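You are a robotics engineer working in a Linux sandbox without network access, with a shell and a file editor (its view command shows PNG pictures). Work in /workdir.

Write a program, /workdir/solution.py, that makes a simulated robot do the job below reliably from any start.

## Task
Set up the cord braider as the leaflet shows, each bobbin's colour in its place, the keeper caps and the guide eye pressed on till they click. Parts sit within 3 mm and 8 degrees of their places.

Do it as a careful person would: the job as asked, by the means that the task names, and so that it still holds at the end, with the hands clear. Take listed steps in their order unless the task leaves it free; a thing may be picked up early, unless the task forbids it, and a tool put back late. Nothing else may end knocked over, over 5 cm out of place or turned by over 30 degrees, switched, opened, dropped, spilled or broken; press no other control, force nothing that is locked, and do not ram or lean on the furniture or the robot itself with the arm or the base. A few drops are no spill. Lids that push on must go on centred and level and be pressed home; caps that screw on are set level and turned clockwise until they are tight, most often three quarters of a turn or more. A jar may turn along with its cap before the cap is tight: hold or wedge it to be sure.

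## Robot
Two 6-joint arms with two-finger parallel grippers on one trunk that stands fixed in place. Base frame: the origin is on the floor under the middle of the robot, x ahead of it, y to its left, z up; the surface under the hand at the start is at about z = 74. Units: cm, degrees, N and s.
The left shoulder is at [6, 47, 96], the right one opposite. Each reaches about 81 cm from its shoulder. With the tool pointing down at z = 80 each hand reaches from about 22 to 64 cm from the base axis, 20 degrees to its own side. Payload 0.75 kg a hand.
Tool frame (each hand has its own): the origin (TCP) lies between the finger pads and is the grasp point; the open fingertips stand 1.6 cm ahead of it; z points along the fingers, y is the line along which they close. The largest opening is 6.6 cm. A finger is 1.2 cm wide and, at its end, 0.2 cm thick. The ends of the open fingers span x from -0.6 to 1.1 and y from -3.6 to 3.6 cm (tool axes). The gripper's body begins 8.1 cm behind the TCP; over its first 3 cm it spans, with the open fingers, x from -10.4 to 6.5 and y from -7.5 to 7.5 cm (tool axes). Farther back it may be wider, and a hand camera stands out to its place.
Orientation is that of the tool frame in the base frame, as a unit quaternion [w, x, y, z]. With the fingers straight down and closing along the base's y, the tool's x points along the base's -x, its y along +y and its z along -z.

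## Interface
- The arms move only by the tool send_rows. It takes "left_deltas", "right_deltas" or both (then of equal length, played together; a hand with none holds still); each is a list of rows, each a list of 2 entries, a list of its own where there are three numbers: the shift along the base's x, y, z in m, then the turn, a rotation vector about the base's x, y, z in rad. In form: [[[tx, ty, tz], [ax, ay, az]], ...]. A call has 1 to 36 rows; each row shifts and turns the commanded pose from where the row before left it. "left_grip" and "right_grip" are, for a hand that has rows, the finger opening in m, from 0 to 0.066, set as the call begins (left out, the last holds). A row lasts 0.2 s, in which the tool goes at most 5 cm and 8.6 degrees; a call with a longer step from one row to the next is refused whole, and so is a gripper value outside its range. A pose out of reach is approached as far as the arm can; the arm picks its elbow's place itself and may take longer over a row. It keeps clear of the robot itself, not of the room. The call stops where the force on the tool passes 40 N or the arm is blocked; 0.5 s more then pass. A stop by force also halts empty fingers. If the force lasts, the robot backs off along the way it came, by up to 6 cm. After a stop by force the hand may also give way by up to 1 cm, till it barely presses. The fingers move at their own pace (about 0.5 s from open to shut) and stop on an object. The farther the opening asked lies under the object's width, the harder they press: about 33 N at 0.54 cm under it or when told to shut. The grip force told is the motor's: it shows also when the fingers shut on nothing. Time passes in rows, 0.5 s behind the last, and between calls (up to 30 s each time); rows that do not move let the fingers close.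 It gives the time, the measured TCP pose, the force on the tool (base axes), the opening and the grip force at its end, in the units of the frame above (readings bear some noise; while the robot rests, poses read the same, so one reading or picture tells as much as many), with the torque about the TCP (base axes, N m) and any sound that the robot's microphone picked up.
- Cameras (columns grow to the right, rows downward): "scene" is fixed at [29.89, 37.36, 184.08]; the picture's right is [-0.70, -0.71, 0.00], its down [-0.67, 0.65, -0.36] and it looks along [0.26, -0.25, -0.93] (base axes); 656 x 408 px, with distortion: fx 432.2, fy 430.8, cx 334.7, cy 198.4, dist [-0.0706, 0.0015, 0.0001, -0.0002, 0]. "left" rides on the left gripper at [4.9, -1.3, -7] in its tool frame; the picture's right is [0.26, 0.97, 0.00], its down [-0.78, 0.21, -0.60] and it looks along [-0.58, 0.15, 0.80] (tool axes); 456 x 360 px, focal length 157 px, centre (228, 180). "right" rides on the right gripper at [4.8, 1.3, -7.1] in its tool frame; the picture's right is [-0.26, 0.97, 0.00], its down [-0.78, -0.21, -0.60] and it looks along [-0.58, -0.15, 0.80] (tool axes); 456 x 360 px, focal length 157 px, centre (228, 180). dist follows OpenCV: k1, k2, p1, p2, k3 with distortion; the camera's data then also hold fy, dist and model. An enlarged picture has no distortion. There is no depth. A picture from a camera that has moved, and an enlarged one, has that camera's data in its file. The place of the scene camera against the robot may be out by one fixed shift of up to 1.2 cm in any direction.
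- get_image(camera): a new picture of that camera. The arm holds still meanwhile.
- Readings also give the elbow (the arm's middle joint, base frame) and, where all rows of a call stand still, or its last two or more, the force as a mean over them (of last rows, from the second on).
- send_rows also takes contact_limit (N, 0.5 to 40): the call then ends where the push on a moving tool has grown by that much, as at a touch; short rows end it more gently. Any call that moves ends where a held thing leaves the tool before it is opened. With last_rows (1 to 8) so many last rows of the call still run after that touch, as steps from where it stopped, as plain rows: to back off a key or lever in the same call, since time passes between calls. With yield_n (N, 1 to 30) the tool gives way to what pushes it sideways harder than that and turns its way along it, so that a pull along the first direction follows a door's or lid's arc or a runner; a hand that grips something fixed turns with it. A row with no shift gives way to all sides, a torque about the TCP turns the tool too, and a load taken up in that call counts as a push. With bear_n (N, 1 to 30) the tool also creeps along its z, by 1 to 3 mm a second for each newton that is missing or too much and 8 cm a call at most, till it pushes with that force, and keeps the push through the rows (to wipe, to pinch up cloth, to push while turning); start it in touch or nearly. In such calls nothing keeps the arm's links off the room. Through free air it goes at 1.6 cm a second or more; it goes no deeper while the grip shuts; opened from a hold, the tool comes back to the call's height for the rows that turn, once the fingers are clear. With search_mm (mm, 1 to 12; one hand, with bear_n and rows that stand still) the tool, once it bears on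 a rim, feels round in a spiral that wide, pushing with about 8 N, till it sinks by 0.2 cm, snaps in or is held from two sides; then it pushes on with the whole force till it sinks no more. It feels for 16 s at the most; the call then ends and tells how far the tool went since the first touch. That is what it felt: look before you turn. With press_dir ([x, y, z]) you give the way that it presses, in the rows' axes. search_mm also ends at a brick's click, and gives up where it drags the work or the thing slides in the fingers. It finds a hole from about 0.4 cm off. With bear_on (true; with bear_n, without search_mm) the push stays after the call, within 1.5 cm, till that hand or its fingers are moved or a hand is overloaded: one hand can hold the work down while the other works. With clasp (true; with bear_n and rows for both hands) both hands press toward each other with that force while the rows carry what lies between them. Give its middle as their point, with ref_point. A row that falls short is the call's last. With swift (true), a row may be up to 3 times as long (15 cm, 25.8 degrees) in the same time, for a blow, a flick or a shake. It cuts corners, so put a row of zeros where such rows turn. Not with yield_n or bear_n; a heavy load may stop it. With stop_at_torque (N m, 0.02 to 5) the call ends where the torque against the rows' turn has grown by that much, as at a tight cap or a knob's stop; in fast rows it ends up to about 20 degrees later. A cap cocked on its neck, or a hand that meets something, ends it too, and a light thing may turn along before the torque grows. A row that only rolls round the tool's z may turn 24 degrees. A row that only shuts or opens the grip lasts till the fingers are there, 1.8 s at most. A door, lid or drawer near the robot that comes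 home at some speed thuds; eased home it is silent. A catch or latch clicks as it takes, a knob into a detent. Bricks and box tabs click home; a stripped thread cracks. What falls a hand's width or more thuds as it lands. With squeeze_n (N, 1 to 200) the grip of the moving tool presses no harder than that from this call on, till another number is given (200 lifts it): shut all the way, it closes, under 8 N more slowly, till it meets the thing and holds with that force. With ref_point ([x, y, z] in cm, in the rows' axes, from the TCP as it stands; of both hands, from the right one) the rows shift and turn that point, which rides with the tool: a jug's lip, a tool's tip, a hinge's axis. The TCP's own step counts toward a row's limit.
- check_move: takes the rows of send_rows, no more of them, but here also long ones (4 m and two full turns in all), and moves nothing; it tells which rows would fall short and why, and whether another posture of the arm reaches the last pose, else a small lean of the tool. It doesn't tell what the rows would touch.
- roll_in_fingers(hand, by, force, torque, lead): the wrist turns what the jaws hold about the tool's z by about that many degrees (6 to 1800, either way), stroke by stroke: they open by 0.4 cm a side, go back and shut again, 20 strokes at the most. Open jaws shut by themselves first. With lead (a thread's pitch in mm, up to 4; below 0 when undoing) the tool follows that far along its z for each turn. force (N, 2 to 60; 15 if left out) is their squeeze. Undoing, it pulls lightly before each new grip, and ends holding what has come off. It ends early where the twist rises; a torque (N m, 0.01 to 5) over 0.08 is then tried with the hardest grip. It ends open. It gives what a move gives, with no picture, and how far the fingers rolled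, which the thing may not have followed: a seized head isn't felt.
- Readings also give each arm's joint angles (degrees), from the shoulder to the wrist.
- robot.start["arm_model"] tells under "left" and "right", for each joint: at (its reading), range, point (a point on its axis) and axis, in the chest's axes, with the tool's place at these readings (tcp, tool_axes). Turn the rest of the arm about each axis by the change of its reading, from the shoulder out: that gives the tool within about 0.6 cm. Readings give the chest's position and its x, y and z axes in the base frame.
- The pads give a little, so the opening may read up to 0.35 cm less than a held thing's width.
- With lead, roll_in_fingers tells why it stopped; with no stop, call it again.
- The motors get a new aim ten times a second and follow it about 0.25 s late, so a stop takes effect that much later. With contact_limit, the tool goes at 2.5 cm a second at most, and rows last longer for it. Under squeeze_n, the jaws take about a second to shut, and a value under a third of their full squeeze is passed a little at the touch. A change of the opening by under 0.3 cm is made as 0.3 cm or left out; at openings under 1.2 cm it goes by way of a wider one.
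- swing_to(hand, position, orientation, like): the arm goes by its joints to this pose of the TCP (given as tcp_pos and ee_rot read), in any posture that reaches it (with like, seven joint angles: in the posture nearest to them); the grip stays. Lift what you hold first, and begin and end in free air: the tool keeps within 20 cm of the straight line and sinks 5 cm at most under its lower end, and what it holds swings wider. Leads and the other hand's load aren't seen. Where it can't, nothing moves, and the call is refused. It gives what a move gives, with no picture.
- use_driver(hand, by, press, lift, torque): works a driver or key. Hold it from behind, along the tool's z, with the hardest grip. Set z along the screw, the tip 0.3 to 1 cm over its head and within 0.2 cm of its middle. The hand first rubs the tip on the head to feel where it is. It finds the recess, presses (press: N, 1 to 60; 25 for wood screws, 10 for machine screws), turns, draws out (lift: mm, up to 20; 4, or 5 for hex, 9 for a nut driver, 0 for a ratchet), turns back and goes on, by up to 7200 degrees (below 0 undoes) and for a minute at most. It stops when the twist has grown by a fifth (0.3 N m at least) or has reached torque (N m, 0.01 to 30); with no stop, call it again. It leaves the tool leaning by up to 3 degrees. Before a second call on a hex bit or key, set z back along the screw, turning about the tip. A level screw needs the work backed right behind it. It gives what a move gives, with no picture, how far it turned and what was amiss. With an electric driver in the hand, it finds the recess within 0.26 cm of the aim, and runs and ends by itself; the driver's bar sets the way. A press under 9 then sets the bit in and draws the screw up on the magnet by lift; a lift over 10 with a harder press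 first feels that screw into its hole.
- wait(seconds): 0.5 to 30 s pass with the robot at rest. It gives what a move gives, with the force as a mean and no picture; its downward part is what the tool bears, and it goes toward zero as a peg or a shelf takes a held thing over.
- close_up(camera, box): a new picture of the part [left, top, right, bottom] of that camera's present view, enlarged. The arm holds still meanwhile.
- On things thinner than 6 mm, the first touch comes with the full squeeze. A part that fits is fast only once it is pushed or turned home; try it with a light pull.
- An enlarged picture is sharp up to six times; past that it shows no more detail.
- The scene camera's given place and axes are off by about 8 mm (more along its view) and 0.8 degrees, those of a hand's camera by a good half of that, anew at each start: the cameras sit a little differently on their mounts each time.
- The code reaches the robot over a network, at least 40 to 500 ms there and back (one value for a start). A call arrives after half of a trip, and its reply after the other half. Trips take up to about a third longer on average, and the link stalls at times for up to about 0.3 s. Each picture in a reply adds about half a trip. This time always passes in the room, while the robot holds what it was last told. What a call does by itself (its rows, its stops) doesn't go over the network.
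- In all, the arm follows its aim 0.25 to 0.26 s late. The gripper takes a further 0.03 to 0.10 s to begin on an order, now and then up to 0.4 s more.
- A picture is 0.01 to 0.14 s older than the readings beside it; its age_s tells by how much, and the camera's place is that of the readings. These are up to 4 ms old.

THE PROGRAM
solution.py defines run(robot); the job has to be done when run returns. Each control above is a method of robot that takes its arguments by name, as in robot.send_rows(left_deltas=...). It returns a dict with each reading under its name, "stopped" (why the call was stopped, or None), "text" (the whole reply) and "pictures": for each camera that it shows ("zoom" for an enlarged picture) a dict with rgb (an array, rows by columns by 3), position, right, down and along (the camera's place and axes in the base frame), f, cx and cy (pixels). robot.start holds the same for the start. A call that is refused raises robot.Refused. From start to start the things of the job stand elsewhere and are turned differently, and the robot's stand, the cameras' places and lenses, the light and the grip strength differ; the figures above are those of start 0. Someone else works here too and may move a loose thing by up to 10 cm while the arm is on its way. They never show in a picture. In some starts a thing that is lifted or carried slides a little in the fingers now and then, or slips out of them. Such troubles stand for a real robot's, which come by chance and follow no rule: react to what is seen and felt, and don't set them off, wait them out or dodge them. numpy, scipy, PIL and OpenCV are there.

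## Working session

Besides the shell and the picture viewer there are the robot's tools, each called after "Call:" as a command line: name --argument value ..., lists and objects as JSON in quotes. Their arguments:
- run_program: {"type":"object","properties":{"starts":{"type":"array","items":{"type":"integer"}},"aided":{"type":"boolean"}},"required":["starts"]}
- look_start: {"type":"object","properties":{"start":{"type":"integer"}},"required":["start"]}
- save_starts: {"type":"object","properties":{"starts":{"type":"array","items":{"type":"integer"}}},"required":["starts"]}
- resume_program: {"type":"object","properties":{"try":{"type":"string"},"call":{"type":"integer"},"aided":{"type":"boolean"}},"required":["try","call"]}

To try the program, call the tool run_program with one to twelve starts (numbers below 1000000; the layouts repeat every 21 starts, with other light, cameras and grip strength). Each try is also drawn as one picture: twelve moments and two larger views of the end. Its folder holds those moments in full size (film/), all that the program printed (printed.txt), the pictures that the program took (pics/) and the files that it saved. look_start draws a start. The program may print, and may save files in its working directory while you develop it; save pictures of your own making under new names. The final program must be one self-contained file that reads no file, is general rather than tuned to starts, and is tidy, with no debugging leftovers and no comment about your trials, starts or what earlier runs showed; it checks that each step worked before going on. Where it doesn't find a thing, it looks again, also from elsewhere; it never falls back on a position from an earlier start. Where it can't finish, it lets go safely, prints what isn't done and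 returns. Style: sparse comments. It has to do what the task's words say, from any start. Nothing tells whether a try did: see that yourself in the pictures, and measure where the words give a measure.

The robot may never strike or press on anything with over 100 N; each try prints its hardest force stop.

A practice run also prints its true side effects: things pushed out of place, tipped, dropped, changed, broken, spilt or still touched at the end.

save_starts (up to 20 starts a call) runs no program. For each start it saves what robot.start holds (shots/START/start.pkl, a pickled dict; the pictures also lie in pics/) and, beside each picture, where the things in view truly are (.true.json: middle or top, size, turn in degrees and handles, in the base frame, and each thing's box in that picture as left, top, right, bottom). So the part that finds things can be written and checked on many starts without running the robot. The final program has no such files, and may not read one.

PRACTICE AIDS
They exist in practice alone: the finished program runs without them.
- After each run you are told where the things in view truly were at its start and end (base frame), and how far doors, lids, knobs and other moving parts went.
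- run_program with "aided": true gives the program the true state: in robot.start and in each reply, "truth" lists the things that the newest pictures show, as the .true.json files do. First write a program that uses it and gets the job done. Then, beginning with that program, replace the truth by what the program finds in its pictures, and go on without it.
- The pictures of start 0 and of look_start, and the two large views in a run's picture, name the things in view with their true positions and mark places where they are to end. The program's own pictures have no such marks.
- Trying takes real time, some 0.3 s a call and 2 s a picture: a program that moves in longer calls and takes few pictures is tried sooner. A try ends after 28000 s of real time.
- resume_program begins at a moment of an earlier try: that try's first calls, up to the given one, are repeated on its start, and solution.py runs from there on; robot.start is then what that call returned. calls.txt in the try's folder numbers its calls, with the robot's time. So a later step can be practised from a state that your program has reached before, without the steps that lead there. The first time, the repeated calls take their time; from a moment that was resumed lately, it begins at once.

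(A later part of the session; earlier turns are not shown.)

```bash
cd /workdir; cat src/f_arm.py src/g_scene.py
```

```text
# ---------------------------------------------------------------- arm control

DEAD_BAND = np.array([0.32, 0.85, -0.5, 0.18, 0.15, 0.35]) * DEG
JOINT_LOW = np.array([-120, -60, 29, -150, 14, -165]) * DEG
JOINT_HIGH = np.array([120, 66, 158, 150, 118, 165]) * DEG
# Calibration state: shoulder shift, joint offsets, camera mount, and joint errors that fade with travel.
SHOULDER, ZERO, MOUNT, LOCAL = slice(0, 3), slice(3, 9), slice(9, 15), slice(15, 21)
LOCAL_SPREAD = np.array([0.12, 0.2, 0.25, 0.3, 0.4, 0.3]) * DEG
CALIBRATION_SPREAD = np.r_[[0.9] * 3, np.array([1.5, 2, 2.5, 3, 3.5, 3]) * DEG, [0.4] * 3, [0.4 * DEG] * 3, LOCAL_SPREAD]
FIT_FLOOR = np.diag(np.r_[[0.015] * 3, [0.05 * DEG] * 3] ** 2)


class Trouble(Exception):
    """A step did not go as planned."""


class Lost(Trouble):
    """The held part left the fingers."""


def lever(r):
    """Takes a small motion about one point to the same motion about a point r away."""
    A = np.eye(6)
    A[:3, 3:] = np.cross(np.eye(3), r).T
    return A


class Arm:
    """One arm. Joint angles are as read; poses are true ones, by a calibration learnt from its camera."""

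    def __init__(self, robot, name):
        self.robot, self.name = robot, name
        self.side = 1 if name == "left" else -1
        model = robot.start["arm_model"][name]
        self.shoulder = np.add(robot.start["chest position"], model["point"][1])
        self.x, self.P = np.zeros(21), np.diag(CALIBRATION_SPREAD ** 2)
        self.q = None
        self.read(robot.start)
        self.aim, self.lead = self.q.copy(), np.zeros(6)
        picture = robot.start["pictures"][name]
        self.given_mount = inv(forward(self.shoulder, self.q)) @ camera_pose(picture)
        self.lens = View(picture)
        self.held, self.hold, self.clicks = None, None, 0

    def read(self, reply):
        name = self.name
        q = np.radians(reply[name + "_joint angles"])[[0, 1, 3, 4, 5, 6]] * np.array([1, 0, 0, 1, 0, 1]).choose(
            [1, -self.side])
        w, *xyz = reply[name + "_ee_rot"]
        T, J = forward(self.shoulder, q), jacobian(q)
        weight = 1 / np.r_[[0.01] * 3, [0.001] * 3]
        miss = offset(pose(reply[name + "_tcp_pos"], Rotation.from_quat([*xyz, w]).as_matrix()), T)
        A = J * weight[:, None]
        q = q + np.linalg.solve(A.T @ A + np.eye(6) / 0.0006 ** 2, A.T @ (miss * weight))
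        if self.q is not None:
            fade = np.ones(21)
            fade[LOCAL] = np.exp(-norm(q - self.q) / 1.2 - 0.01)
            self.x *= fade
            self.P = self.P * np.outer(fade, fade) + np.diag((1 - fade ** 2) * CALIBRATION_SPREAD ** 2)
        self.q, self.gap, self.time = q, reply[name + "_finger_gap"], reply["time_s"]
        self.force = np.array(reply.get(name + "_mean force", reply[name + "_contact_force"]))

    def chain(self, q=None):
        return self.shoulder + self.x[SHOULDER], (self.q if q is None else q) + self.x[ZERO] + self.x[LOCAL]

    def tool(self, q=None):
        return forward(*self.chain(q))

    def mount(self):
        return nudged(self.given_mount, self.x[MOUNT])

    def camera(self):
        return self.tool() @ self.mount()

    def joints(self, T):
        return inverse(self.shoulder + self.x[SHOULDER], T) - self.x[ZERO] - self.x[LOCAL]

    def reaches(self, T, spare=0.0):
        q = self.joints(T)
        return np.all((q >= JOINT_LOW + spare) & (q <= JOINT_HIGH - spare), axis=-1)

    def sensitivity(self, point):
        """How the calibration moves a point that rides with the camera."""
        T, J = self.tool(), jacobian(self.chain()[1])
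        H = np.zeros((6, 21))
        H[:3, SHOULDER] = np.eye(3)
        H[:, ZERO] = H[:, LOCAL] = lever(point - T[:3, 3]) @ J
        H[:, MOUNT] = lever(point - self.camera()[:3, 3]) @ np.kron(np.eye(2), T[:3, :3])
        return H

    def learn(self, H, fit, expected, floor=FIT_FLOOR):
        """Kalman update from a thing seen at fit.T that is known to be at expected; H moves its seen pose."""
        soften = np.linalg.inv(np.eye(6) + fit.info @ floor)
        info, drive = soften @ fit.info, soften @ (fit.info @ offset(expected, fit.T) - fit.pull)
        gain = self.P @ H.T @ np.linalg.inv(np.eye(6) + info @ H @ self.P @ H.T)
        self.x = self.x + gain @ drive
        self.P = self.P - gain @ info @ H @ self.P

    def send(self, path, gap=None, **options):
        """Runs one row for each set of joint angles in path."""
        for first in range(0, len(path), 36):
            part = path[first:first + 36]
            poses = forward(self.shoulder, np.array([self.aim, *part]))
            steps = [offset(b, a) for a, b in zip(poses, poses[1:])]
            call = {self.name + "_deltas": [[(d[:3] / 100).tolist(), d[3:].round(9).tolist()] for d in steps]}
            if gap is not None:
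                call[self.name + "_grip"] = float(np.clip(gap, 0, OPEN)) / 100
            reply = self.robot.send_rows(**call, **options)
            self.read(reply)
            self.aim = np.array(part[-1])
            self.clicks += len(re.findall("click", reply["text"]))
            extra = [l for l in reply["text"].split("\n") if not l.startswith(("left_", "right_", "chest", "time")) and "allow a turn" not in l]
            if extra:
                note("  TEXT", extra)
            if reply["stopped"] or "out of reach" in reply["text"]:
                self.aim = self.q.copy()
                raise Trouble(reply["stopped"] or "the %s hand fell short" % self.name)

    def ramp(self, goal, speed=4.0, start=None):
        start = self.aim if start is None else start
        a, b = (forward(self.shoulder, q) for q in (start, goal))
        n = max(norm(offset(b, a)[:3]) / speed, np.abs(goal - start).max() / (1.6 * speed * DEG), 1)
        for n in range(int(np.ceil(n)), 400):
            path = [start + (goal - start) * k / n for k in range(n + 1)]
            poses = forward(self.shoulder, np.array(path))
            steps = np.array([offset(b, a) for a, b in zip(poses, poses[1:])])
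            if norm(steps[:, :3]).max() < 1.15 * speed and norm(steps[:, 3:]).max() < 8 * DEG:
                break
        return path[1:]

    def line(self, T, speed=1.5, start=None):
        start = self.tool(self.aim if start is None else start)
        d = offset(T, start)
        n = int(np.ceil(max(norm(d[:3]) / speed, norm(d[3:]) / (3 * DEG), 1)))
        path = [self.joints(nudged(start, d * k / n)) for k in range(1, n + 1)]
        if not np.isfinite(path).all() or np.abs(np.diff([self.aim, *path], axis=0)).max() > 25 * DEG:
            raise Trouble("no straight way for the %s hand" % self.name)
        return path

    def settle(self, path, gap=None):
        """Runs the path, then works the joints' friction loose with a dying wiggle."""
        wiggle = [path[-1] + (-1) ** k * a * DEAD_BAND for k, a in enumerate(np.linspace(2.2, 0.3, 8))]
        self.send([*path, *wiggle, path[-1]], gap)
        self.aim, self.lead = self.q.copy(), np.zeros(6)

    def go(self, T, within=0.1):
        """Goes straight to T and corrects till the readings are within that distance of it."""
        self.settle(self.line(T))
        for _ in range(5):
            miss = offset(T, self.tool())
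            note("    go", miss / SCALE)
            if norm(miss[:3]) < within and norm(miss[3:]) < 0.8 * DEG + 0.1 * within:
                break
            self.creep(T)

    def creep(self, T, learn=0.7):
        """Eases toward T, leading each joint by as much as it has been lagging."""
        goal, band = self.joints(T), np.abs(DEAD_BAND)
        way = np.clip((goal - self.q) / (0.12 * DEG), -1, 1)
        lag = self.lead + learn * (self.aim - self.q - self.lead)
        self.lead = lag + way * np.maximum(0.7 * band - lag * np.sign(way), 0)
        self.follow(T)

    def follow(self, T, speed=0.5):
        path = self.line(T, speed, self.aim - self.lead)
        self.send([q + self.lead for q in path + path[-1:] * 2])

    def grip(self, gap):
        self.send([self.aim] * 3, gap)

    def blockers(self):
        held = [(self.held.shape, inv(self.mount()) @ self.hold)] if self.held else []
        return [(fingers(self.gap), inv(self.mount()))] + held

    def view(self, points=None, margin=0.0):
        """A picture from the hand's camera, enlarged on the given points."""
        self.lens.T = self.camera()
        if points is None:
            picture = self.robot.get_image(camera=self.name)["pictures"][self.name]
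        else:
            picture = enlarge(self.robot, self.name, self.lens, points, margin)
        return View(picture, self.camera(), self.blockers())


def enlarge(robot, name, lens, points, margin):
    points = np.reshape(points, (-1, 3))
    u = np.clip(lens.project(points), 0, lens.size)
    pad = margin * lens.f[0] / max(lens.local(points)[:, 2].min(), 3)
    scale = np.clip(((np.ptp(u, axis=0) + 2 * pad) / lens.size).max(), 1 / 6, 1)
    half = lens.size * scale / 2
    middle = np.clip((u.min(0) + u.max(0)) / 2, half, lens.size - half)
    box = np.round(np.r_[middle - half, middle + half]).astype(int).tolist()
    return robot.close_up(camera=name, box=box)["pictures"]["zoom"]


# ---------------------------------------------------------------- the fixed camera

def level_grid(x0, x1, y0, y1, z, step):
    x, y = np.meshgrid(np.arange(x0, x1, step), np.arange(y0, y1, step), indexing="ij")
    return np.stack([x, y, np.full_like(x, z)], -1)


def base_guess(view):
    """The pose of the base at which its four dark rings show best."""
    step = 0.25
    X = level_grid(20, 80, -50, 50, DECK, step)
    tone = sample(view.tone.mean(-1), view.project(X))
    dark = np.clip(cv2.GaussianBlur(tone, (0, 0), 2.5) - tone, 0, 0.12)
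    r = norm(np.mgrid[-16:17, -16:17].T) * step
    ring = np.exp(-((r - 3.15) / 0.25) ** 2) - 0.5 * np.exp(-((r - 3.15) / 0.5) ** 2)
    rings = cv2.filter2D(dark, -1, ring.astype(np.float32))
    found = []
    for a in np.arange(-45, 45, 3) * DEG:
        spokes = np.round([rot((a + k * np.pi / 2) * EZ)[:2, 0] * 4.4 / step for k in range(4)]).astype(int)
        score = sum(np.roll(rings, tuple(s), (0, 1)) for s in spokes)
        found.append((score.max(), a, X.reshape(-1, 3)[score.argmax()]))
    _, a, at = max(found, key=lambda f: f[0])
    return pose(at, rot(a * EZ))


class Scene:
    """The fixed camera. The world's frame is the one in which it sees the deck level and at its known height."""

    def __init__(self, robot):
        self.robot = robot
        self.lens = View(robot.start["pictures"]["scene"])

    def view(self, points=None, margin=0.0):
        if points is None:
            return View(self.robot.get_image(camera="scene")["pictures"]["scene"], self.lens.T)
        return View(enlarge(self.robot, "scene", self.lens, points, margin), self.lens.T)

    def find_base(self):
        guess = base_guess(self.view())
        view = self.view(apply(guess, [(x, y, 0) for x in (-9, 9) for y in (-18, 11)]), 1.5)
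        sigma = [1.5, 1.5, 1.2, DEG, DEG, 5 * DEG]
        fit = locate(BASE, guess, view, sigma, 20)
        fit = refine(BASE, fit.T, [view], sigma, 4, prior=guess)
        if fit.share < 0.5:
            raise Trouble("the base does not show")
        eye = self.lens.T[:3, 3]
        level = pose(eye, swing(fit.T[:3, 2], EZ)) @ pose(-eye)
        level[2, 3] += DECK - (level @ fit.T)[2, 3]
        self.lens.T = level @ self.lens.T
        return level @ fit.T

    def survey(self):
        """One large picture, pieced together from enlarged ones."""
        width, height = self.lens.size
        spots = self.lens.project(level_grid(18, 80, -66, 62, TABLE, 3).reshape(-1, 3))
        size = (3.3 * self.lens.size).astype(int)
        whole = dict(f=3 * self.lens.f[0], cx=size[0] / 2, cy=size[1] / 2)
        n = (np.stack(np.meshgrid(*map(np.arange, size)), -1) + 0.5 - size / 2) / whole["f"]
        rays = apply(self.lens.T, 100 * np.dstack([n, np.ones(size[::-1])]))
        views = [self.view()]
        for left, top in itertools.product(np.arange(3) * width / 3, np.arange(3) * height / 3):
            box = np.clip(np.round([left - 7, top - 6, left + width / 3 + 7, top + height / 3 + 6]), 0, [width, height] * 2)
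            if np.all((spots > box[:2]) & (spots < box[2:]), axis=1).any():
                picture = self.robot.close_up(camera="scene", box=box.astype(int).tolist())["pictures"]["zoom"]
                views.append(View(picture, self.lens.T))
        rgb = np.zeros((*size[::-1], 3), np.float32)
        for view in views:
            u = view.project(rays)
            np.copyto(rgb, sample(view.rgb, u), where=view.inside(u, 1)[..., None])
        return View(dict(whole, rgb=rgb), self.lens.T)
```

```bash
cd /workdir; cat src/h_plan.py
```

```text
# ---------------------------------------------------------------- grasps and room

PAD = np.array([0.3, 0, 1.0])
ALL_ROUND, ACROSS = range(0, 360, 10), (0, 180)


class Kind:
    """A kind of part. A grip is (lowest point of the fingertips, width, azimuths, cost); cants tip the jaws."""

    def __init__(self, name, shape, opening, grips, turned=True, cants=(0,)):
        self.name, self.shape, self.opening, self.turned = name, shape, opening, turned
        self.points = np.vstack([skin_points(c, 1.0) for c in shape.corners])
        rows = [(*point, width, cost + (cant / 6) ** 2, a * DEG, lean * DEG, cant * DEG, 100 * i + j)
                for i, (point, width, azimuths, cost) in enumerate(grips)
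                for a in azimuths for j, lean in enumerate(range(-100, 101, 4)) for cant in cants]
        *point, self.width, self.cost, azimuth, lean, cant, family = np.array(rows).T
        axes = Rotation.from_rotvec(np.outer(cant, EX)).as_matrix() @ hand_axes(azimuth, lean)
        point[2] = point[2] + 0.6 * np.cos(lean) + 0.7 * np.abs(np.sin(lean))
        self.grasps = pose(np.transpose(point), axes) @ pose(-PAD)
        # Grasps of one family differ only by a turn of the part that does not show.
        self.family = np.unique(family, return_inverse=True)[1] if turned else np.arange(len(rows))


CARRIER = Kind("carrier", carrier_shape(), 5.4, [((0, 0, 3.7), 0.8, ALL_ROUND, 0), ((0, 0, 5.6), 0.8, ALL_ROUND, 3)])
BOBBIN = Kind("bobbin", bobbin_shape(), OPEN, [((0, 0, 2.4), 3.85, ALL_ROUND, 0)])
CAP = Kind("cap", cap_shape(), 4.6, [((0, 0, 0.36), 1.9, ALL_ROUND, 0)])
EYE = Kind("eye", eye_shape(), 5.0, [((0, 0, 1.02), 2.36, ALL_ROUND, 0)])
ARCH = Kind("arch", arch_shape(), 6.0, [((x, 0, 12.5), 2.8, ACROSS, 0.2 * x * x) for x in range(-6, 7, 2)], False,
            range(-20, 21, 5))
CRANK = Kind("crank", crank_shape(), 5.2, [((0, 0, 0.5), 2.4, ACROSS, 0), ((4.85, 0, 3.0), 1.9, ALL_ROUND, 3)], False)


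class Thing:
    """Something on the table: a part of some kind, or a mere obstacle."""

    def __init__(self, shape, T, kind=None, colour=None, sunk=0.0):
        self.shape, self.T, self.kind, self.colour, self.sunk = shape, T, kind, colour, sunk

    def box(self):
        return apply(self.T, self.shape.bounds())


def part(kind, T, colour=None, sunk=0.0):
    return Thing(kind.shape, T, kind, colour, sunk)


def clearance(X, slack, things, limit=3.0):
    """How near each set of points X[i], each point with its own slack, comes to the table or to a thing."""
    best = np.minimum((X[..., 2] + slack).min(1) - TABLE, limit)
    boxes = [t.box() for t in things]
    i, j = np.nonzero(X[..., 2] + slack < max(b[:, 2].max() for b in boxes) + limit)
    X, slack = X[i, j], slack[j]
    columns = X.T.copy()
    for thing, box in zip(things, boxes):
        lo, hi = box.min(0) - limit, box.max(0) + limit
        near = np.flatnonzero((columns[1] > lo[1]) & (columns[1] < hi[1]) & (columns[2] < hi[2] - slack))
        near = near[(columns[0, near] > lo[0]) & (columns[0, near] < hi[0])]
        np.minimum.at(best, i[near], thing.shape.distance(apply(inv(thing.T), X[near])) + slack[near])
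    return best


def room(arm, q, gap, things, loaded=False):
    """The clearance of the hand and forearm at each set of joint angles; the fingertips need less of it."""
    T, points = arm.tool(q), hand_points(gap)
    slack = np.interp(points[:, 2], [-7, 0], [0, 0.9])
    if loaded:
        points = np.vstack([points, apply(arm.hold, arm.held.kind.points)])
        slack = np.r_[slack, np.full(len(arm.held.kind.points), 0.3)]
    wrist, bend = T[:, :3, 3] - HAND * T[:, :3, 2], elbow(*arm.chain(q))
    forearm = np.linspace(wrist, bend, 8, axis=1)
    return clearance(np.concatenate([apply(T, points), forearm], 1), np.r_[slack, [-3.0] * 8], things)


def posture_cost(q):
    over = np.maximum(np.stack([42 - q[:, 2] / DEG, 28 - q[:, 4] / DEG, np.abs(q[:, 3]) / DEG - 35,
                                np.abs(q[:, 5]) / DEG - 45], 1), 0)
    return np.square(over / [9, 12, 60, 100]).sum(1)


def grasp_costs(arm, thing, things):
    """For each family of grasps, the least cost of taking or leaving the thing as it lies, and the grasp that has it."""
    kind = thing.kind
    T = thing.T @ kind.grasps
    high = raised(T, thing.sunk + 2.5)
    k = np.flatnonzero(arm.reaches(T) & arm.reaches(high) & (np.abs(T[:, 2, 1]) < 0.36))
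    k = k[apply(T[k], BODY_POINTS[::7])[..., 2].min(1) > TABLE]
    cost = np.full(len(T), np.inf)
    if len(k):
        q = arm.joints(T[k])
        clear = np.minimum(room(arm, q, kind.opening, things + [thing]), room(arm, arm.joints(high[k]), kind.opening, things))
        lean = np.arccos(np.clip(-T[k, 2, 2], -1, 1)) / DEG
        cost[k] = (kind.cost[k] + posture_cost(q) + (lean / (22 if thing.sunk else 30)) ** 2 + (T[k, 2, 1] / 0.15) ** 2
                   + 12 * np.maximum(1.2 - clear, 0) ** 2 + 0.3 * (3 - clear) + np.where(clear < 0, np.inf, 0))
    order = np.lexsort((cost, kind.family))
    best = order[np.unique(kind.family[order], return_index=True)[1]]
    return cost[best], best


def within_reach(arm, T):
    """Joint angles for the tool poses, each drawn toward the shoulder as far as is needed."""
    d = T[..., :3, 3] - HAND * T[..., :3, 2] - arm.chain()[0]
    excess = np.maximum(norm(d[..., :2]) - np.sqrt(np.maximum(59 ** 2 - d[..., 2] ** 2, 0)), 0)
    return np.clip(arm.joints(pose(-unit(d * [1, 1, 0]) * excess[..., None]) @ T), JOINT_LOW, JOINT_HIGH)


def free_way(arm, goal, things):
    """Corner points, in joint angles, of a short and high way to the goal: a lazily checked road map."""
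    ends, loaded, rng = np.array([arm.aim, goal]), arm.held is not None, np.random.default_rng(0)
    tools, at_ends = arm.tool(ends), room(arm, ends, arm.gap, things, loaded)
    hang = apply(arm.hold, arm.held.kind.points)[:, 2].max() if loaded else 1.6

    def lack(q):
        away = norm(arm.tool(q)[:, None, :3, 3] - tools[:, :3, 3])
        return np.minimum((at_ends - 0.25 + 0.1 * away).min(1), 2.5) - room(arm, q, arm.gap, things, loaded)

    poses, lacks = [raised(T, h) for T in tools for h in (3, 6, 10, 14, 19, 25)], {}
    for extra, allowed in ((0, 0), (40, 0), (60, 0.3), (0, 0.9)):
        poses += [nudged(raised(tools[i % 2], rng.uniform(3, 26)), rng.normal(0, [5, 7, 1, 0.2, 0.2, 0.4])) for i in range(extra)]
        nodes = np.vstack([ends, np.nan_to_num(within_reach(arm, np.array(poses)))])
        tips, usable = arm.tool(nodes)[:, :3, 3], lack(nodes) <= allowed
        low = np.maximum(89 + hang - tips[:, 2], 0)
        steps = np.abs(nodes - nodes[:, None]) @ [45, 45, 35, 15, 15, 8]
        cost = (3 + 0.3 * steps + norm((tips - tips[:, None])[..., :2]) * (1 + 0.25 * (low + low[:, None])))
        cost *= usable & usable[:, None]
        while True:
            before, way = dijkstra(cost, indices=1, return_predecessors=True)[1], [0]
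            if before[0] < 0:
                break
            while way[-1] != 1:
                way.append(before[way[-1]])
            for i, j in zip(way, way[1:]):
                if (i, j) not in lacks:
                    lacks[i, j] = lacks[j, i] = lack(np.linspace(nodes[i], nodes[j], int(steps[i, j] / 1.5) + 2)).max()
                if lacks[i, j] > allowed:
                    cost[i, j] = cost[j, i] = 0
                    break
            else:
                return nodes[way[1:]]
    raise Trouble("no free way for the %s hand" % arm.name)


def plan_route(arms, thing, goal, things, stopovers):
    """The cheapest series of moves (arm, grasp to take, resting place, grasp to leave) that brings thing to goal."""
    def costs(place):
        return [grasp_costs(arm, place, things) for arm in arms]

    def move(a, b):
        total = np.array([here[0] + there[0] for here, there in zip(tables[a], tables[b])])
        i, family = np.unravel_index(total.argmin(), total.shape)
        return total.min() + 5, [(arms[i], tables[a][i][1][family], places[b], tables[b][i][1][family])]

    places, tables = [thing, goal], [costs(thing), costs(goal)]
    routes = [move(0, 1)]
    if routes[0][0] > 12 + sum(min(c.min() for c, _ in table) for table in tables):
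        places += stopovers()
        tables += [costs(place) for place in places[2:]]
        for count in (1, 2):
            for via in itertools.permutations(range(2, len(places)), count):
                moves = [move(a, b) for a, b in zip((0, *via), (*via, 1))]
                routes.append((sum(m[0] for m in moves), sum((m[1] for m in moves), [])))
    return min(routes, key=lambda r: r[0])
```

```bash
cd /workdir; cat src/i_job.py
```

```text
# ---------------------------------------------------------------- skills

SCALE = np.r_[1, 1, 1, DEG, DEG, DEG]


def note(*a):
    print(*a, file=open("notes.txt", "a"))


def spread(T, sigma):
    """The covariance, in world axes, of errors of these sizes (cm and degrees) along and about the axes of T."""
    A = np.kron(np.eye(2), T[:3, :3]) * (sigma * SCALE)
    return A @ A.T


class Job:
    def __init__(self, robot):
        self.robot = robot
        self.arms = [Arm(robot, "left"), Arm(robot, "right")]
        self.scene = Scene(robot)
        self.things, self.base = [], None

    def other(self, arm):
        return self.arms[arm is self.arms[0]]

    def around(self, arm, *without):
        """What the arm has to keep clear of."""
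        other = self.other(arm)
        T, bend = other.tool(), elbow(*other.chain())
        forearm = pose(bend, swing(EZ, T[:3, 3] - HAND * T[:3, 2] - bend))
        things = self.things + [Thing(HAND_SHAPE, T), Thing(FOREARM, forearm), self.stand(arm)]
        things += [Thing(other.held.shape, T @ other.hold)] if other.held else []
        return [t for t in things if t not in without and t is not arm.held and t is not other.held]

    def stand(self, arm):
        return Thing(STAND, pose(arm.x[SHOULDER]))

    def occluders(self, view, thing):
        eye, at = view.T[:3, 3], thing.T[:3, 3]
        line = np.linspace(eye, at, 8)
        return [(t.shape, t.T) for t in self.things if t is not thing and all(t is not a.held for a in self.arms)
                and t.shape.distance(apply(inv(t.T), line)).min() < norm(np.ptp(thing.box(), axis=0)) / 2 + 1]

    def travel(self, arm, T, gap=None, settle=True):
        goal = arm.joints(T)
        if not np.isfinite(goal).all():
            raise Trouble("a pose is out of the %s arm's reach" % arm.name)
        path = [arm.aim]
        for corner in free_way(arm, goal, self.around(arm)):
            path += arm.ramp(corner, start=path[-1]) + [corner]
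        (arm.settle if settle else arm.send)(path[1:], gap)

    def park(self, arm):
        T = pose((25, 62 * arm.side, 105), hand_axes(0.6 * arm.side, 0))
        if norm(offset(T, arm.tool())[:3]) > 4:
            self.travel(arm, T, settle=False)

    def vantages(self, arm, target, distances, clear=2.5):
        """Joint angles at which the hand's camera looks at the target from one of the distances."""
        azimuth, lean, far = (g.ravel() for g in np.meshgrid(np.arange(0, 360, 10) * DEG, np.arange(-10, 50, 6) * DEG, distances))
        R, M = hand_axes(azimuth, lean), arm.mount()
        T = pose(target - (R @ M[:3, 2]) * far[:, None] - R @ M[:3, 3], R)
        q = arm.joints(T[arm.reaches(T, 4 * DEG)])
        q = q[posture_cost(q) < 2.5]
        return q[room(arm, q, OPEN, self.around(arm)) > clear] if len(q) else q

    def sight_fingers(self, arm):
        T = arm.tool()
        view = arm.view(apply(T, [(x, y, z) for x, z in ((0, 1.6), (1, -1)) for y in (-3.6, 3.6)]), 0.5)
        view.blockers, shape = [], fingers(arm.gap)
        shape.hulls = []
        guesses = [pose(d * view.T[:3, 2]) @ T for d in np.arange(-7, 8) * 0.15]
        fit = locate(shape, guesses, view, spread(T, [0.4] * 3 + [0.3] * 3), 35)
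        if fit.share > 0.7:
            H = np.zeros((6, 21))
            H[:, MOUNT] = arm.sensitivity(fit.T[:3, 3])[:, MOUNT]
            arm.learn(H, fit, T)
        note(" fingers %.2f" % fit.share)
        return fit.share > 0.7

    def sight_base(self, arm, view=None):
        """Corrects the arm's calibration from a picture of the base."""
        B, H = self.base.T, arm.sensitivity(self.base.T[:3, 3])
        doubt = H @ arm.P @ H.T
        error = np.sqrt(np.diag(doubt)[:3].max())
        view = view or arm.view(apply(B, [(x, y, 0) for x in (-9, 9) for y in (-17, 11)]), 1 + error)
        reach = int(np.clip(3 * error * view.f[0] / norm(view.local(B[:3, 3])), 9, 70))
        fit = locate(BASE, B, view, 2 * doubt + 100 * FIT_FLOOR, reach, self.occluders(view, self.base), True)
        good = fit.share > 0.55 and fit.count > 60
        note(" base %.2f %d" % (fit.share, fit.count), offset(fit.T, B) / SCALE)
        if good:
            arm.learn(arm.sensitivity(fit.T[:3, 3]), fit, B)
        return good

    def calibrate(self, arm):
        used, seen, fingers_seen = [], 0, False
        for distances in ((34, 38), (26, 30, 34), (22, 26, 30), (22, 26, 30), (30, 38), (30, 38)):
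            q = self.vantages(arm, self.base.T[:3, 3], distances)
            q = q[arm.tool(q)[:, 2, 3] > (90 if seen else 95)]
            if len(q) == 0:
                continue
            novelty = np.min([norm((q - u) * [2, 2, 2, 1, 1, 0.5]) for u in used], 0) if used else 0
            used.append(q[np.argmax(novelty - 0.3 * posture_cost(q))])
            self.travel(arm, arm.tool(used[-1]))
            fingers_seen = fingers_seen or self.sight_fingers(arm)
            seen += self.sight_base(arm)
            if seen >= 3 and fingers_seen:
                return
        if not seen:
            raise Trouble("the %s hand's camera does not find the base" % arm.name)

    def sight(self, arm, thing, doubt):
        """Finds the thing, within doubt of where it is believed to be, with the hand's camera."""
        view = arm.view(thing.box(), doubt + 0.5)
        ray = thing.T[:3, 3] - view.T[:3, 3]
        ahead = unit(ray * [1, 1, 0])
        guesses = [pose(d * ahead) @ thing.T for d in np.arange(-int(doubt), int(doubt) + 1)]
        reach = int(max(doubt * view.f[0] / norm(ray), 10))
        sigma = spread(np.eye(4), [doubt, doubt, 0.4, 1, 1, 5])
        fit = locate(thing.shape, guesses, view, sigma, reach, self.occluders(view, thing))
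        note(" sight #%d %.2f %d" % (len(DEBUG), fit.share, fit.count), offset(fit.T, thing.T) / SCALE)
        DEBUG.append((view, [(thing.shape, fit.T)]))
        return fit

    def sight_held(self, arm, observer=None):
        """Finds how the part sits in the fingers."""
        thing, T = arm.held, arm.tool()
        views = [arm.view(apply(T @ arm.hold, thing.shape.bounds()), 0.6)]
        views[0].blockers.pop()
        sigma = spread(T, [0.3, 0.1, 0.3, 2, 5, 2])
        fit = locate(thing.shape, T @ arm.hold, views[0], sigma, 16)
        if observer:
            views.append(observer.view(np.vstack([apply(fit.T, thing.shape.bounds()), self.base.box()]), 0))
            self.sight_base(observer, views[1])
            views[1].T = observer.camera()
            views[1].blockers.append((fingers(arm.gap), inv(views[1].T) @ T))
            others = self.occluders(views[1], Thing(thing.shape, fit.T))
            fit = refine(thing.shape, fit.T, views, sigma + spread(T, [0.2] * 3 + [0] * 3), 12, others)
        hold = inv(T) @ fit.T
        note(" held #%d %.2f %d" % (len(DEBUG), fit.share, fit.count), offset(hold, arm.hold) / SCALE, "gap", arm.gap)
        DEBUG.extend((v, [(thing.shape, fit.T)]) for v in views)
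        if fit.share > 0.5:
            arm.hold = hold

    def observe(self, observer, arm, place):
        """Brings the free hand to where its camera sees the foot of the held part from the side."""
        target = place.T[:3, 3] + 6 * EZ
        q = self.vantages(observer, target, (20, 24, 28, 33, 38), 4 - 1.1)
        if len(q) == 0:
            return None
        eyes = (observer.tool(q) @ observer.mount())[:, :3, 3]
        ray = unit(target - eyes)
        cost = posture_cost(q) + norm(target - eyes) / 8 + 3 * np.abs(ray @ place.T[:3, 0]) + 8 * (ray[:, 2] + 0.45) ** 2
        self.travel(observer, observer.tool(q[cost.argmin()]), settle=False)
        return observer

    def pick(self, arm, thing, k):
        kind, grasp = thing.kind, thing.kind.grasps[k]
        self.park(self.other(arm))
        arm.grip(kind.opening)
        self.travel(arm, arm.tool(within_reach(arm, raised(thing.T @ grasp, 6))))
        for doubt, height, within in ((2.0, 1.5, 0.5), (0.5, 0, 0.14)):
            fit = self.sight(arm, thing, doubt)
            if fit.share < 0.5:
                raise Trouble("the %s is not where it was" % kind.name)
            thing.T = fit.T
            arm.go(raised(thing.T @ grasp, height), within)
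        note(" at grasp", offset(arm.tool(), thing.T @ grasp) / SCALE)
        arm.hold = inv(arm.tool()) @ thing.T
        arm.hold[1, 3] = inv(grasp)[1, 3]
        arm.grip(0)
        note(" gap", arm.gap, kind.width[k])
        arm.held = thing
        arm.creep(raised(arm.tool(), thing.sunk + 2.5))
        self.sight_held(arm)

    def aligned(self, arm, place, grasp):
        """The tool pose that puts the held part, as it sits in the fingers, at the place."""
        if not place.kind.turned:
            return place.T @ inv(arm.hold)
        R = (place.T @ grasp)[:3, :3]
        R = swing(R @ arm.hold[:3, 2], place.T[:3, 2]) @ R
        return pose(place.T[:3, 3] - R @ arm.hold[:3, 3], R)


    def put(self, arm, place, k):
        thing, grasp = arm.held, place.kind.grasps[k]
        self.travel(arm, raised(self.aligned(arm, place, grasp), place.sunk + 2.3))
        observer = self.observe(self.other(arm), arm, place) if thing.kind is ARCH else None

        def state(tag):
            d = offset(arm.tool() @ arm.hold, place.T)
            note("  ", tag, d[:3], "tilt %.1f" % (tilt(arm.tool() @ arm.hold) / DEG), "aim", offset(arm.tool(arm.aim), arm.tool())[:3], "F", arm.force, "gap", arm.gap)
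            return d

        for attempt in range(4):
            for _ in range(2):
                if place.sunk:
                    self.sight_base(arm)
                if thing.kind is EYE and place.sunk:
                    arch = next(t for t in self.things if t.kind is ARCH)
                    fit = self.sight(arm, arch, 0.5)
                    place.T = fit.T @ pose((0, 0, 12.9))
                self.sight_held(arm, observer)
                goal = self.aligned(arm, place, grasp)
                miss = offset(raised(goal, place.sunk + 2.0), arm.tool())
                arm.settle(arm.line(raised(goal, place.sunk + 2.0)))
                if norm(miss[:2]) < 0.5 and norm(miss[3:]) < 2 * DEG:
                    break
            for height in (1.1, 0.45):
                arm.creep(raised(goal, place.sunk + height))
                state("creep")
            arm.creep(raised(goal, max(place.sunk - 0.9, -0.4)), 0.5)
            if state("enter")[2] < place.sunk - 0.3 or not place.sunk:
                break
            arm.settle(arm.line(raised(goal, place.sunk + 2.0)))
        else:
            raise Trouble("the %s does not go in" % thing.kind.name)
        arm.follow(raised(goal, -0.5))
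        state("home")
        if thing.kind in (CAP, EYE) and place.sunk:
            PRESS(self, arm, goal, state)
        arm.follow(raised(goal, 0.3))
        state("relaxed")
        thing.T, thing.sunk, arm.held = place.T, place.sunk, None
        arm.grip(thing.kind.opening)
        arm.settle(arm.line(raised(arm.tool(), min(place.sunk + 2.5, 4))))
        fit = self.sight(arm, thing, 0.5)
        if not place.sunk:
            thing.T = fit.T

    def spare_places(self, thing, goal, free):
        """Where the part can be left for a new grasp."""
        kind = thing.kind
        if kind is CARRIER:
            return [g for g in free if g is not goal]
        if kind is CRANK:
            return [part(CRANK, goal.T @ turn(k * np.pi / 2 * EZ), sunk=goal.sunk) for k in (1, 2, 3)]
        if kind is ARCH:
            return [part(ARCH, goal.T @ turn(np.pi * EZ), sunk=goal.sunk)][:0]
        X = level_grid(26, 45, -30, 31, TABLE, 1.5).reshape(-1, 3)
        clear = np.min([t.shape.distance(apply(inv(t.T), X + 0.8 * EZ)) for t in self.things if t is not thing], 0)
        far = np.array([norm(X[:, :2] - a.shoulder[:2]) for a in self.arms]).max(0)
        cost = np.maximum(far, 57) - 3 * np.minimum(clear, 8) + np.where(clear < 3.5, np.inf, 0)
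        places = []
        while len(places) < 3 and np.isfinite(cost.min()):
            places.append(part(kind, pose(X[cost.argmin()])))
            cost[norm(X - X[cost.argmin()]) < 7] = np.inf
        return places

    def route(self, thing, goal, free):
        things = [t for t in self.things if t is not thing] + [self.stand(self.arms[0])]
        goals = [goal] + [part(ARCH, goal.T @ turn(np.pi * EZ), sunk=goal.sunk)] * (thing.kind is ARCH)
        return min((plan_route(self.arms, thing, g, things, lambda: self.spare_places(thing, goal, free)) for g in goals),
                   key=lambda r: r[0])

    def move(self, thing, route):
        for arm, take, place, leave in route:
            note(arm.name, thing.kind.name, thing.T[:3, 3], "->", place.T[:3, 3], "lean %.0f" % np.degrees(np.arccos(-thing.kind.grasps[take][2, 2])), "t", arm.time)
            self.pick(arm, thing, take)
            self.put(arm, place, leave)

    def steps(self):
        B = self.base.T
        far_first = sorted(HOLES, key=lambda h: -norm(apply(B, (*h, 0)) - self.arms[0].shoulder))
        return [[part(CARRIER, B @ pose((*h, -1.6)), sunk=1.6) for h in far_first],
                [part(BOBBIN, B @ pose((*h, 1.6)), c, 6.3) for h, c in zip(HOLES, ("blue", "red", "red", "gold"))],
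                [part(CAP, B @ pose((*h, 6.8)), sunk=1.1) for h in HOLES],
                [part(ARCH, B @ pose((0, 0, 0.1), rot(-np.pi / 2 * EZ)), sunk=3.0)],
                [part(EYE, B @ pose((0, 0, 13.0)), sunk=0.8)],
                [part(CRANK, B @ pose((0, -16.4, -0.5), rot(np.pi * EZ)), sunk=2.05)]]
```

```bash
cd /workdir; cat ex/truth.py ex/xcommon.py ex/x8.py ex/dev.py ex/t6.py mont.py
```

```text
KINDS = {'bobbin carrier': CARRIER, 'keeper cap': CAP, 'ceramic guide eye': EYE, 'guide arch': ARCH, 'hand crank': CRANK}
def true_pose(t):
    k = BOBBIN if 'cord' in t['name'] else KINDS.get(t['name'])
    R = rot(t['yaw'] * DEG * EZ) @ rot(t['tilt'] * DEG * EY)
    return k, pose(t['centre'], R) @ pose(-(k.shape.bounds().mean(0) if k else np.array([0, 0, 1.1])))
def from_truth(truth, B):
    out = []
    for t in truth:
        k, T = true_pose(t)
        if k:
            out.append(part(k, T, t['name'].split()[0] if k is BOBBIN else None, 3.4 if k is ARCH else 0))
            if k is ARCH: out.append(Thing(ARCH_HOLDER, T))
            if k is CRANK: out.append(Thing(CRANK_HOLDER, T))
        elif t['name'] == 'carrier holder': out.append(Thing(CARRIER_HOLDER, T))
    out.append(Thing(Shape().box((0, -21, 0), (1, 21, 30)), pose((B[0, 3] + 21, B[1, 3] - 4.5, TABLE), rot(EY * 25 * DEG))))
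    return out
import pickle
np.set_printoptions(suppress=True, precision=2, linewidth=200)
DEBUG = []; RAW = []
def dump():
    for i, (view, items) in enumerate(DEBUG):
        im = np.clip(view.rgb[..., ::-1], 0, 255).astype(np.uint8).copy(); RAW.append((cv2.imencode('.jpg', im, [1, 96])[1], view.f, view.centre, view.T, [T for _, T in items]))
        for k, (shape, T) in enumerate(items):
            for u in view.outline(shape, T)[1]: im[int(round(u[1])), int(round(u[0]))] = [(0, 255, 0), (255, 0, 255)][k % 2]
        cv2.putText(im, str(i), (3, 14), 0, 0.5, (0, 255, 255), 1); cv2.imwrite('dbg%03d.jpg' % i, im, [1, 93])
    pickle.dump(RAW, open('raw.pkl', 'wb'))
def setup(robot):
    job = Job(robot)
    for a in job.arms: a.send(a.ramp(a.joints(pose((25, 62 * a.side, 105), hand_axes(0.6 * a.side, 0)))))
    B = job.scene.find_base(); job.base = Thing(BASE, B); v = job.scene.survey()
    pickle.dump((B, job.scene.lens.T, v.f[0], robot.start.get('truth')), open('frame.pkl', 'wb')); cv2.imwrite('survey.png', v.rgb[..., ::-1].astype(np.uint8))
    job.things = [job.base] + from_truth(robot.get_image(camera='scene')['truth'], B)
    for a in job.arms: job.calibrate(a); job.park(a)
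    return job, B
LOG = []; N = [0]
def PRESS(job, arm, goal, state):
    N[0] += 1; arm.clicks = 0
    if N[0] % 2:
        for h in (-1, -1.5, -2, -2.6, -3.2, -4, -5):
            arm.follow(raised(goal, h)); state('press %.1f' % h); LOG.append((arm.q.copy(), arm.aim.copy(), arm.force, h))
            if arm.clicks or arm.force[2] > 30: break
    else:
        for f in (8, 14, 20, 28):
            arm.send([arm.aim] * 5, bear_n=f, press_dir=[0, 0, -1]); state('bear %d' % f)
            if arm.clicks: break
def run(robot):
    try:
        job, B = setup(robot); done = []
        for goals in job.steps():
            for goal in goals:
                free = [g for g in goals if g not in done]
                c = [(*job.route(t, goal, free), t) for t in job.things if t.kind is goal.kind and t.colour == goal.colour and t not in done]
                cost, route, t = min(c, key=lambda r: r[0]); note('cost %.1f' % cost)
                if np.isfinite(cost): job.move(t, route)
                done += [goal, t]
        for a in job.arms: job.park(a)
        job.scene.view(job.base.box(), 6)
    except Trouble as e: note('TROUBLE', e)
    finally:
        dump(); note(('-' * 70 + '\n') * 0); pickle.dump(LOG, open('log.pkl', 'wb'))
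import glob, pickle, json
_src = ''.join(open(f).read() for f in sorted(glob.glob('/workdir/src/*.py')))
exec(compile(_src, 'SRC', 'exec'))
np.set_printoptions(suppress=True, precision=3, linewidth=200)
def draw(view, items, scale=1.5):
    im = cv2.resize(np.clip(view.rgb[..., ::-1], 0, 255).astype(np.uint8), None, fx=scale, fy=scale, interpolation=cv2.INTER_CUBIC)
    cols = [(0, 255, 0), (0, 0, 255), (255, 255, 0), (255, 0, 255), (0, 255, 255)]
    for k, (shape, T) in enumerate(items):
        for u in view.outline(shape, T)[1]:
            p = np.round((u + 0.5) * scale - 0.5).astype(int)
            im[p[1]:p[1] + 1 + (scale > 1.6), p[0]:p[0] + 1 + (scale > 1.6)] = cols[k % 5]
    return im
def grid(ims, cols, name):
    h = max(i.shape[0] for i in ims); w = max(i.shape[1] for i in ims)
    M = np.zeros(((len(ims) + cols - 1) // cols * h, cols * w, 3), np.uint8)
    for k, i in enumerate(ims): M[k // cols * h:k // cols * h + i.shape[0], k % cols * w:k % cols * w + i.shape[1]] = i
    cv2.imwrite('/workdir/pics/' + name, M)
def tune(make, par, items, sigma, rounds=4, fixed=(), reach=4, psig=0.2):
    """items: list of [T, views]; adjusts dims of a parametric shape jointly with poses"""
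    keys = [k for k in par if k not in fixed]
    for it in range(rounds):
        S = make(**par); H = np.eye(len(keys)) / psig ** 2; g = np.zeros(len(keys)); sh = []
        Ss = [make(**{**par, k: par[k] + 1e-4}) for k in keys]
        for item in items:
            f = refine(S, item[0], item[1], sigma, reach); item[0] = T = f.T; sh.append(f.share)
            Hs = np.zeros((6 + len(keys),) * 2); gs = np.zeros(6 + len(keys)); Hs[:6, :6] = np.diag(1 / np.array(sigma, float) ** 2)
            for v in item[1]:
                X, u, n, sg = v.outline(S, T)
                if len(X) < 5: continue
                J, wh, st = edge_terms(S, T, v, reach)
                from scipy.spatial import cKDTree
                cols = []
                for S2 in Ss:
                    X2 = apply(T, S2.edges(apply(inv(T), v.T[:3, 3]))[:, :3]); dd, ii = cKDTree(X2).query(X)
                    cols.append(((v.project(X2[ii]) - u) * n).sum(1) * 1e4 * (dd < 1e-3))
                J = np.c_[J, np.array(cols).T]
                w = st * np.exp(-0.5 * (wh / (reach / 2 if it < rounds / 2 else 0.8)) ** 2); w /= w.sum(1, keepdims=True) + 0.25
                Hs += J.T @ (J * w.sum(1)[:, None]); gs += J.T @ (w * wh).sum(1)
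            A = Hs[6:, :6] @ np.linalg.inv(Hs[:6, :6]); H += Hs[6:, 6:] - A @ Hs[:6, 6:]; g += gs[6:] - A @ gs[:6]
        d = np.linalg.solve(H, g)
        for k, x in zip(keys, d): par[k] += x
    print('share', np.mean(sh).round(3), {k: f'{par[k]:.3f}±{s:.3f}' for k, s in zip(keys, np.sqrt(np.diag(np.linalg.inv(H))))})
    return par
exec(open('/workdir/ex/dev.py').read()); exec(open('/workdir/ex/truth.py').read())
import sys,time
bases=pickle.load(open('ex/bases.pkl','rb')); bases[5]=(49,13,0); bases[15]=(49.5,8.7,0)
class Rb: pass
print(len(hand_points(3)))
for s in map(int,sys.argv[1:]):
    t0=time.time()
    r=Rb(); r.start=pickle.load(open(f'shots/{s}/start.pkl','rb')); arms=[Arm(r,'left'),Arm(r,'right')]
    B=pose((*bases[s][:2],DECK)); things=[Thing(BASE,B)]+from_truth(json.load(open(f'shots/{s}/pics/000_scene.true.json'))['things'],B)
    goals=[part(CARRIER,B@pose((*h,-1.6)),None,1.6) for h in HOLES]+[part(BOBBIN,B@pose((*h,1.6)),c,6.3) for h,c in zip(HOLES,('blue','red','red','gold'))]+[part(CAP,B@pose((*h,6.8)),None,1.1) for h in HOLES]
    goals+=[part(ARCH,B@pose((0,0,.1),rot(-EZ*np.pi/2)),None,3),part(EYE,B@pose((0,0,13)),None,.8),part(CRANK,B@pose((0,-16.4,-.5),rot(EZ*np.pi)),None,2)]
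    done=[]; line=''
    for g in goals:
        c=[t for t in things if t.kind is g.kind and t.colour==g.colour and t not in done]
        t=min(c,key=lambda t:norm(t.T[:3,3]-g.T[:3,3])); rest=[x for x in things if x is not t]
        def stop():
            if g.kind is CARRIER: return [x for x in goals[:4] if x is not g and x not in done]
            if g.kind is CRANK: return [part(CRANK,g.T@turn(EZ*k*np.pi/2),None,2) for k in (1,2,3)]
            if g.kind is ARCH: return []
            P=level_grid(26,42,-20,20,TABLE,2).reshape(-1,3); cl=clearance(P[:,None]+[0,0,2],np.zeros(1)+50,[things[0]],99)*0+np.min([x.shape.distance(apply(inv(x.T),P+[0,0,1])) for x in rest],0)
            sc=np.maximum(*[norm(P[:,:2]-a.shoulder[:2]) for a in arms])-3*np.minimum(cl,7)
            return [part(g.kind,pose(P[i]),g.colour) for i in np.argsort(sc)[:1]]
        cost,route=min([plan_route(arms,t,x,rest,stop) for x in [g]+[part(ARCH,g.T@turn(EZ*np.pi),None,3)]*(g.kind is ARCH)],key=lambda r:r[0]); T=t.T
        if g.kind not in (ARCH,CRANK): things=rest+[g]; done.append(g); continue
        line+=f' {g.kind.name[:3]}{cost:.0f}'
        if cost>0:
            line+='['
            for a,k0,p,k1 in route:
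                l=lambda T:np.degrees(np.arccos(-T[2,2]))
                line+=f'{a.name[0]}{l(T@g.kind.grasps[k0]):.0f}>{l(p.T@g.kind.grasps[k1]):.0f} '; T=p.T; line+=f'g{g.kind.grasps[k0][:3,3].round(0)} c{np.degrees(np.arcsin(g.kind.grasps[k0][2,1])):.0f} {(a.joints(t.T@g.kind.grasps[k0])[2:]/DEG).round()}{(a.joints(p.T@g.kind.grasps[k1])[2:]/DEG).round()}'
            line+=f'@{t.T[0,3]:.0f},{t.T[1,3]:.0f}]'
        things=rest+[g]; done.append(g)
    print(s,line,'%.0fs'%(time.time()-t0),flush=True)
import sys, cv2, numpy as np
# usage: mont.py out cols scale files...
out, cols, sc = sys.argv[1], int(sys.argv[2]), float(sys.argv[3])
ims = [cv2.imread(f) for f in sys.argv[4:]]
ims = [cv2.resize(i, None, fx=sc, fy=sc, interpolation=cv2.INTER_CUBIC if sc > 1 else cv2.INTER_AREA) for i in ims]
h = max(i.shape[0] for i in ims); w = max(i.shape[1] for i in ims)
rows = (len(ims) + cols - 1) // cols
M = np.zeros((rows * h, cols * w, 3), np.uint8)
for k, i in enumerate(ims):
    i = i.copy()
    cv2.putText(i, sys.argv[4 + k].split('/')[-1][:-4], (3, 12), 0, 0.42, (0, 255, 255), 1)
    M[k // cols * h:k // cols * h + i.shape[0], k % cols * w:k % cols * w + i.shape[1]] = i
cv2.imwrite(out, M)
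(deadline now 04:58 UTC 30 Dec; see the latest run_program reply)
Code lives in src/*.py (concatenated in name order -> solution.py); ex/dev.py = offline helpers (exec it; draw, grid, tune). 
Base model (origin deck top centre, x far, y left): rings at ±4.4 (r 2.97/3.32), holes (±4.4,±4.4), deck ±8.2 x ±11 x1.8 thick, sockets y=±9 (2.2 sq, top 3.13), shaft y=-16.4 (1.0 sq, top 1.55)
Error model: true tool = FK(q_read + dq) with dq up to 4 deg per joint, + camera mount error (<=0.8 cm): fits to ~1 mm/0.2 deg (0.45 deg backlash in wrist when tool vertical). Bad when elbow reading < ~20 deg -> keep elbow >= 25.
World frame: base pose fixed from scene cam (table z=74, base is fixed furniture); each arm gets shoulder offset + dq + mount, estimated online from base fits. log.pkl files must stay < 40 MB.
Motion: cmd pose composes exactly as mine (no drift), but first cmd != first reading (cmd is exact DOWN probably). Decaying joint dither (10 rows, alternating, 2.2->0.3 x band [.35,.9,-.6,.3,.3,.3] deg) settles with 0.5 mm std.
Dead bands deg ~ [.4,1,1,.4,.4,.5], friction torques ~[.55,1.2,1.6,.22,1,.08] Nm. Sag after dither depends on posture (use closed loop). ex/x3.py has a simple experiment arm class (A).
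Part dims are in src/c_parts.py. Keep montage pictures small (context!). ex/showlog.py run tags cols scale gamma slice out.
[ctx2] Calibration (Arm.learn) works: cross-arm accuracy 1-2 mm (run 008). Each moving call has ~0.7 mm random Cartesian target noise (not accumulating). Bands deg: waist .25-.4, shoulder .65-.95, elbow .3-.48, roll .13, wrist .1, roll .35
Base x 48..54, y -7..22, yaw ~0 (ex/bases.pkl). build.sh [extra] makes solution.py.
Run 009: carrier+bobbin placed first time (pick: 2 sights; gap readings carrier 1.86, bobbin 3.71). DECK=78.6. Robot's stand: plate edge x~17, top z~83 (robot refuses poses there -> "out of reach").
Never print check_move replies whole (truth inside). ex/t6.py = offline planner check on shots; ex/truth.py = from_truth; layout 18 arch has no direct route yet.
```

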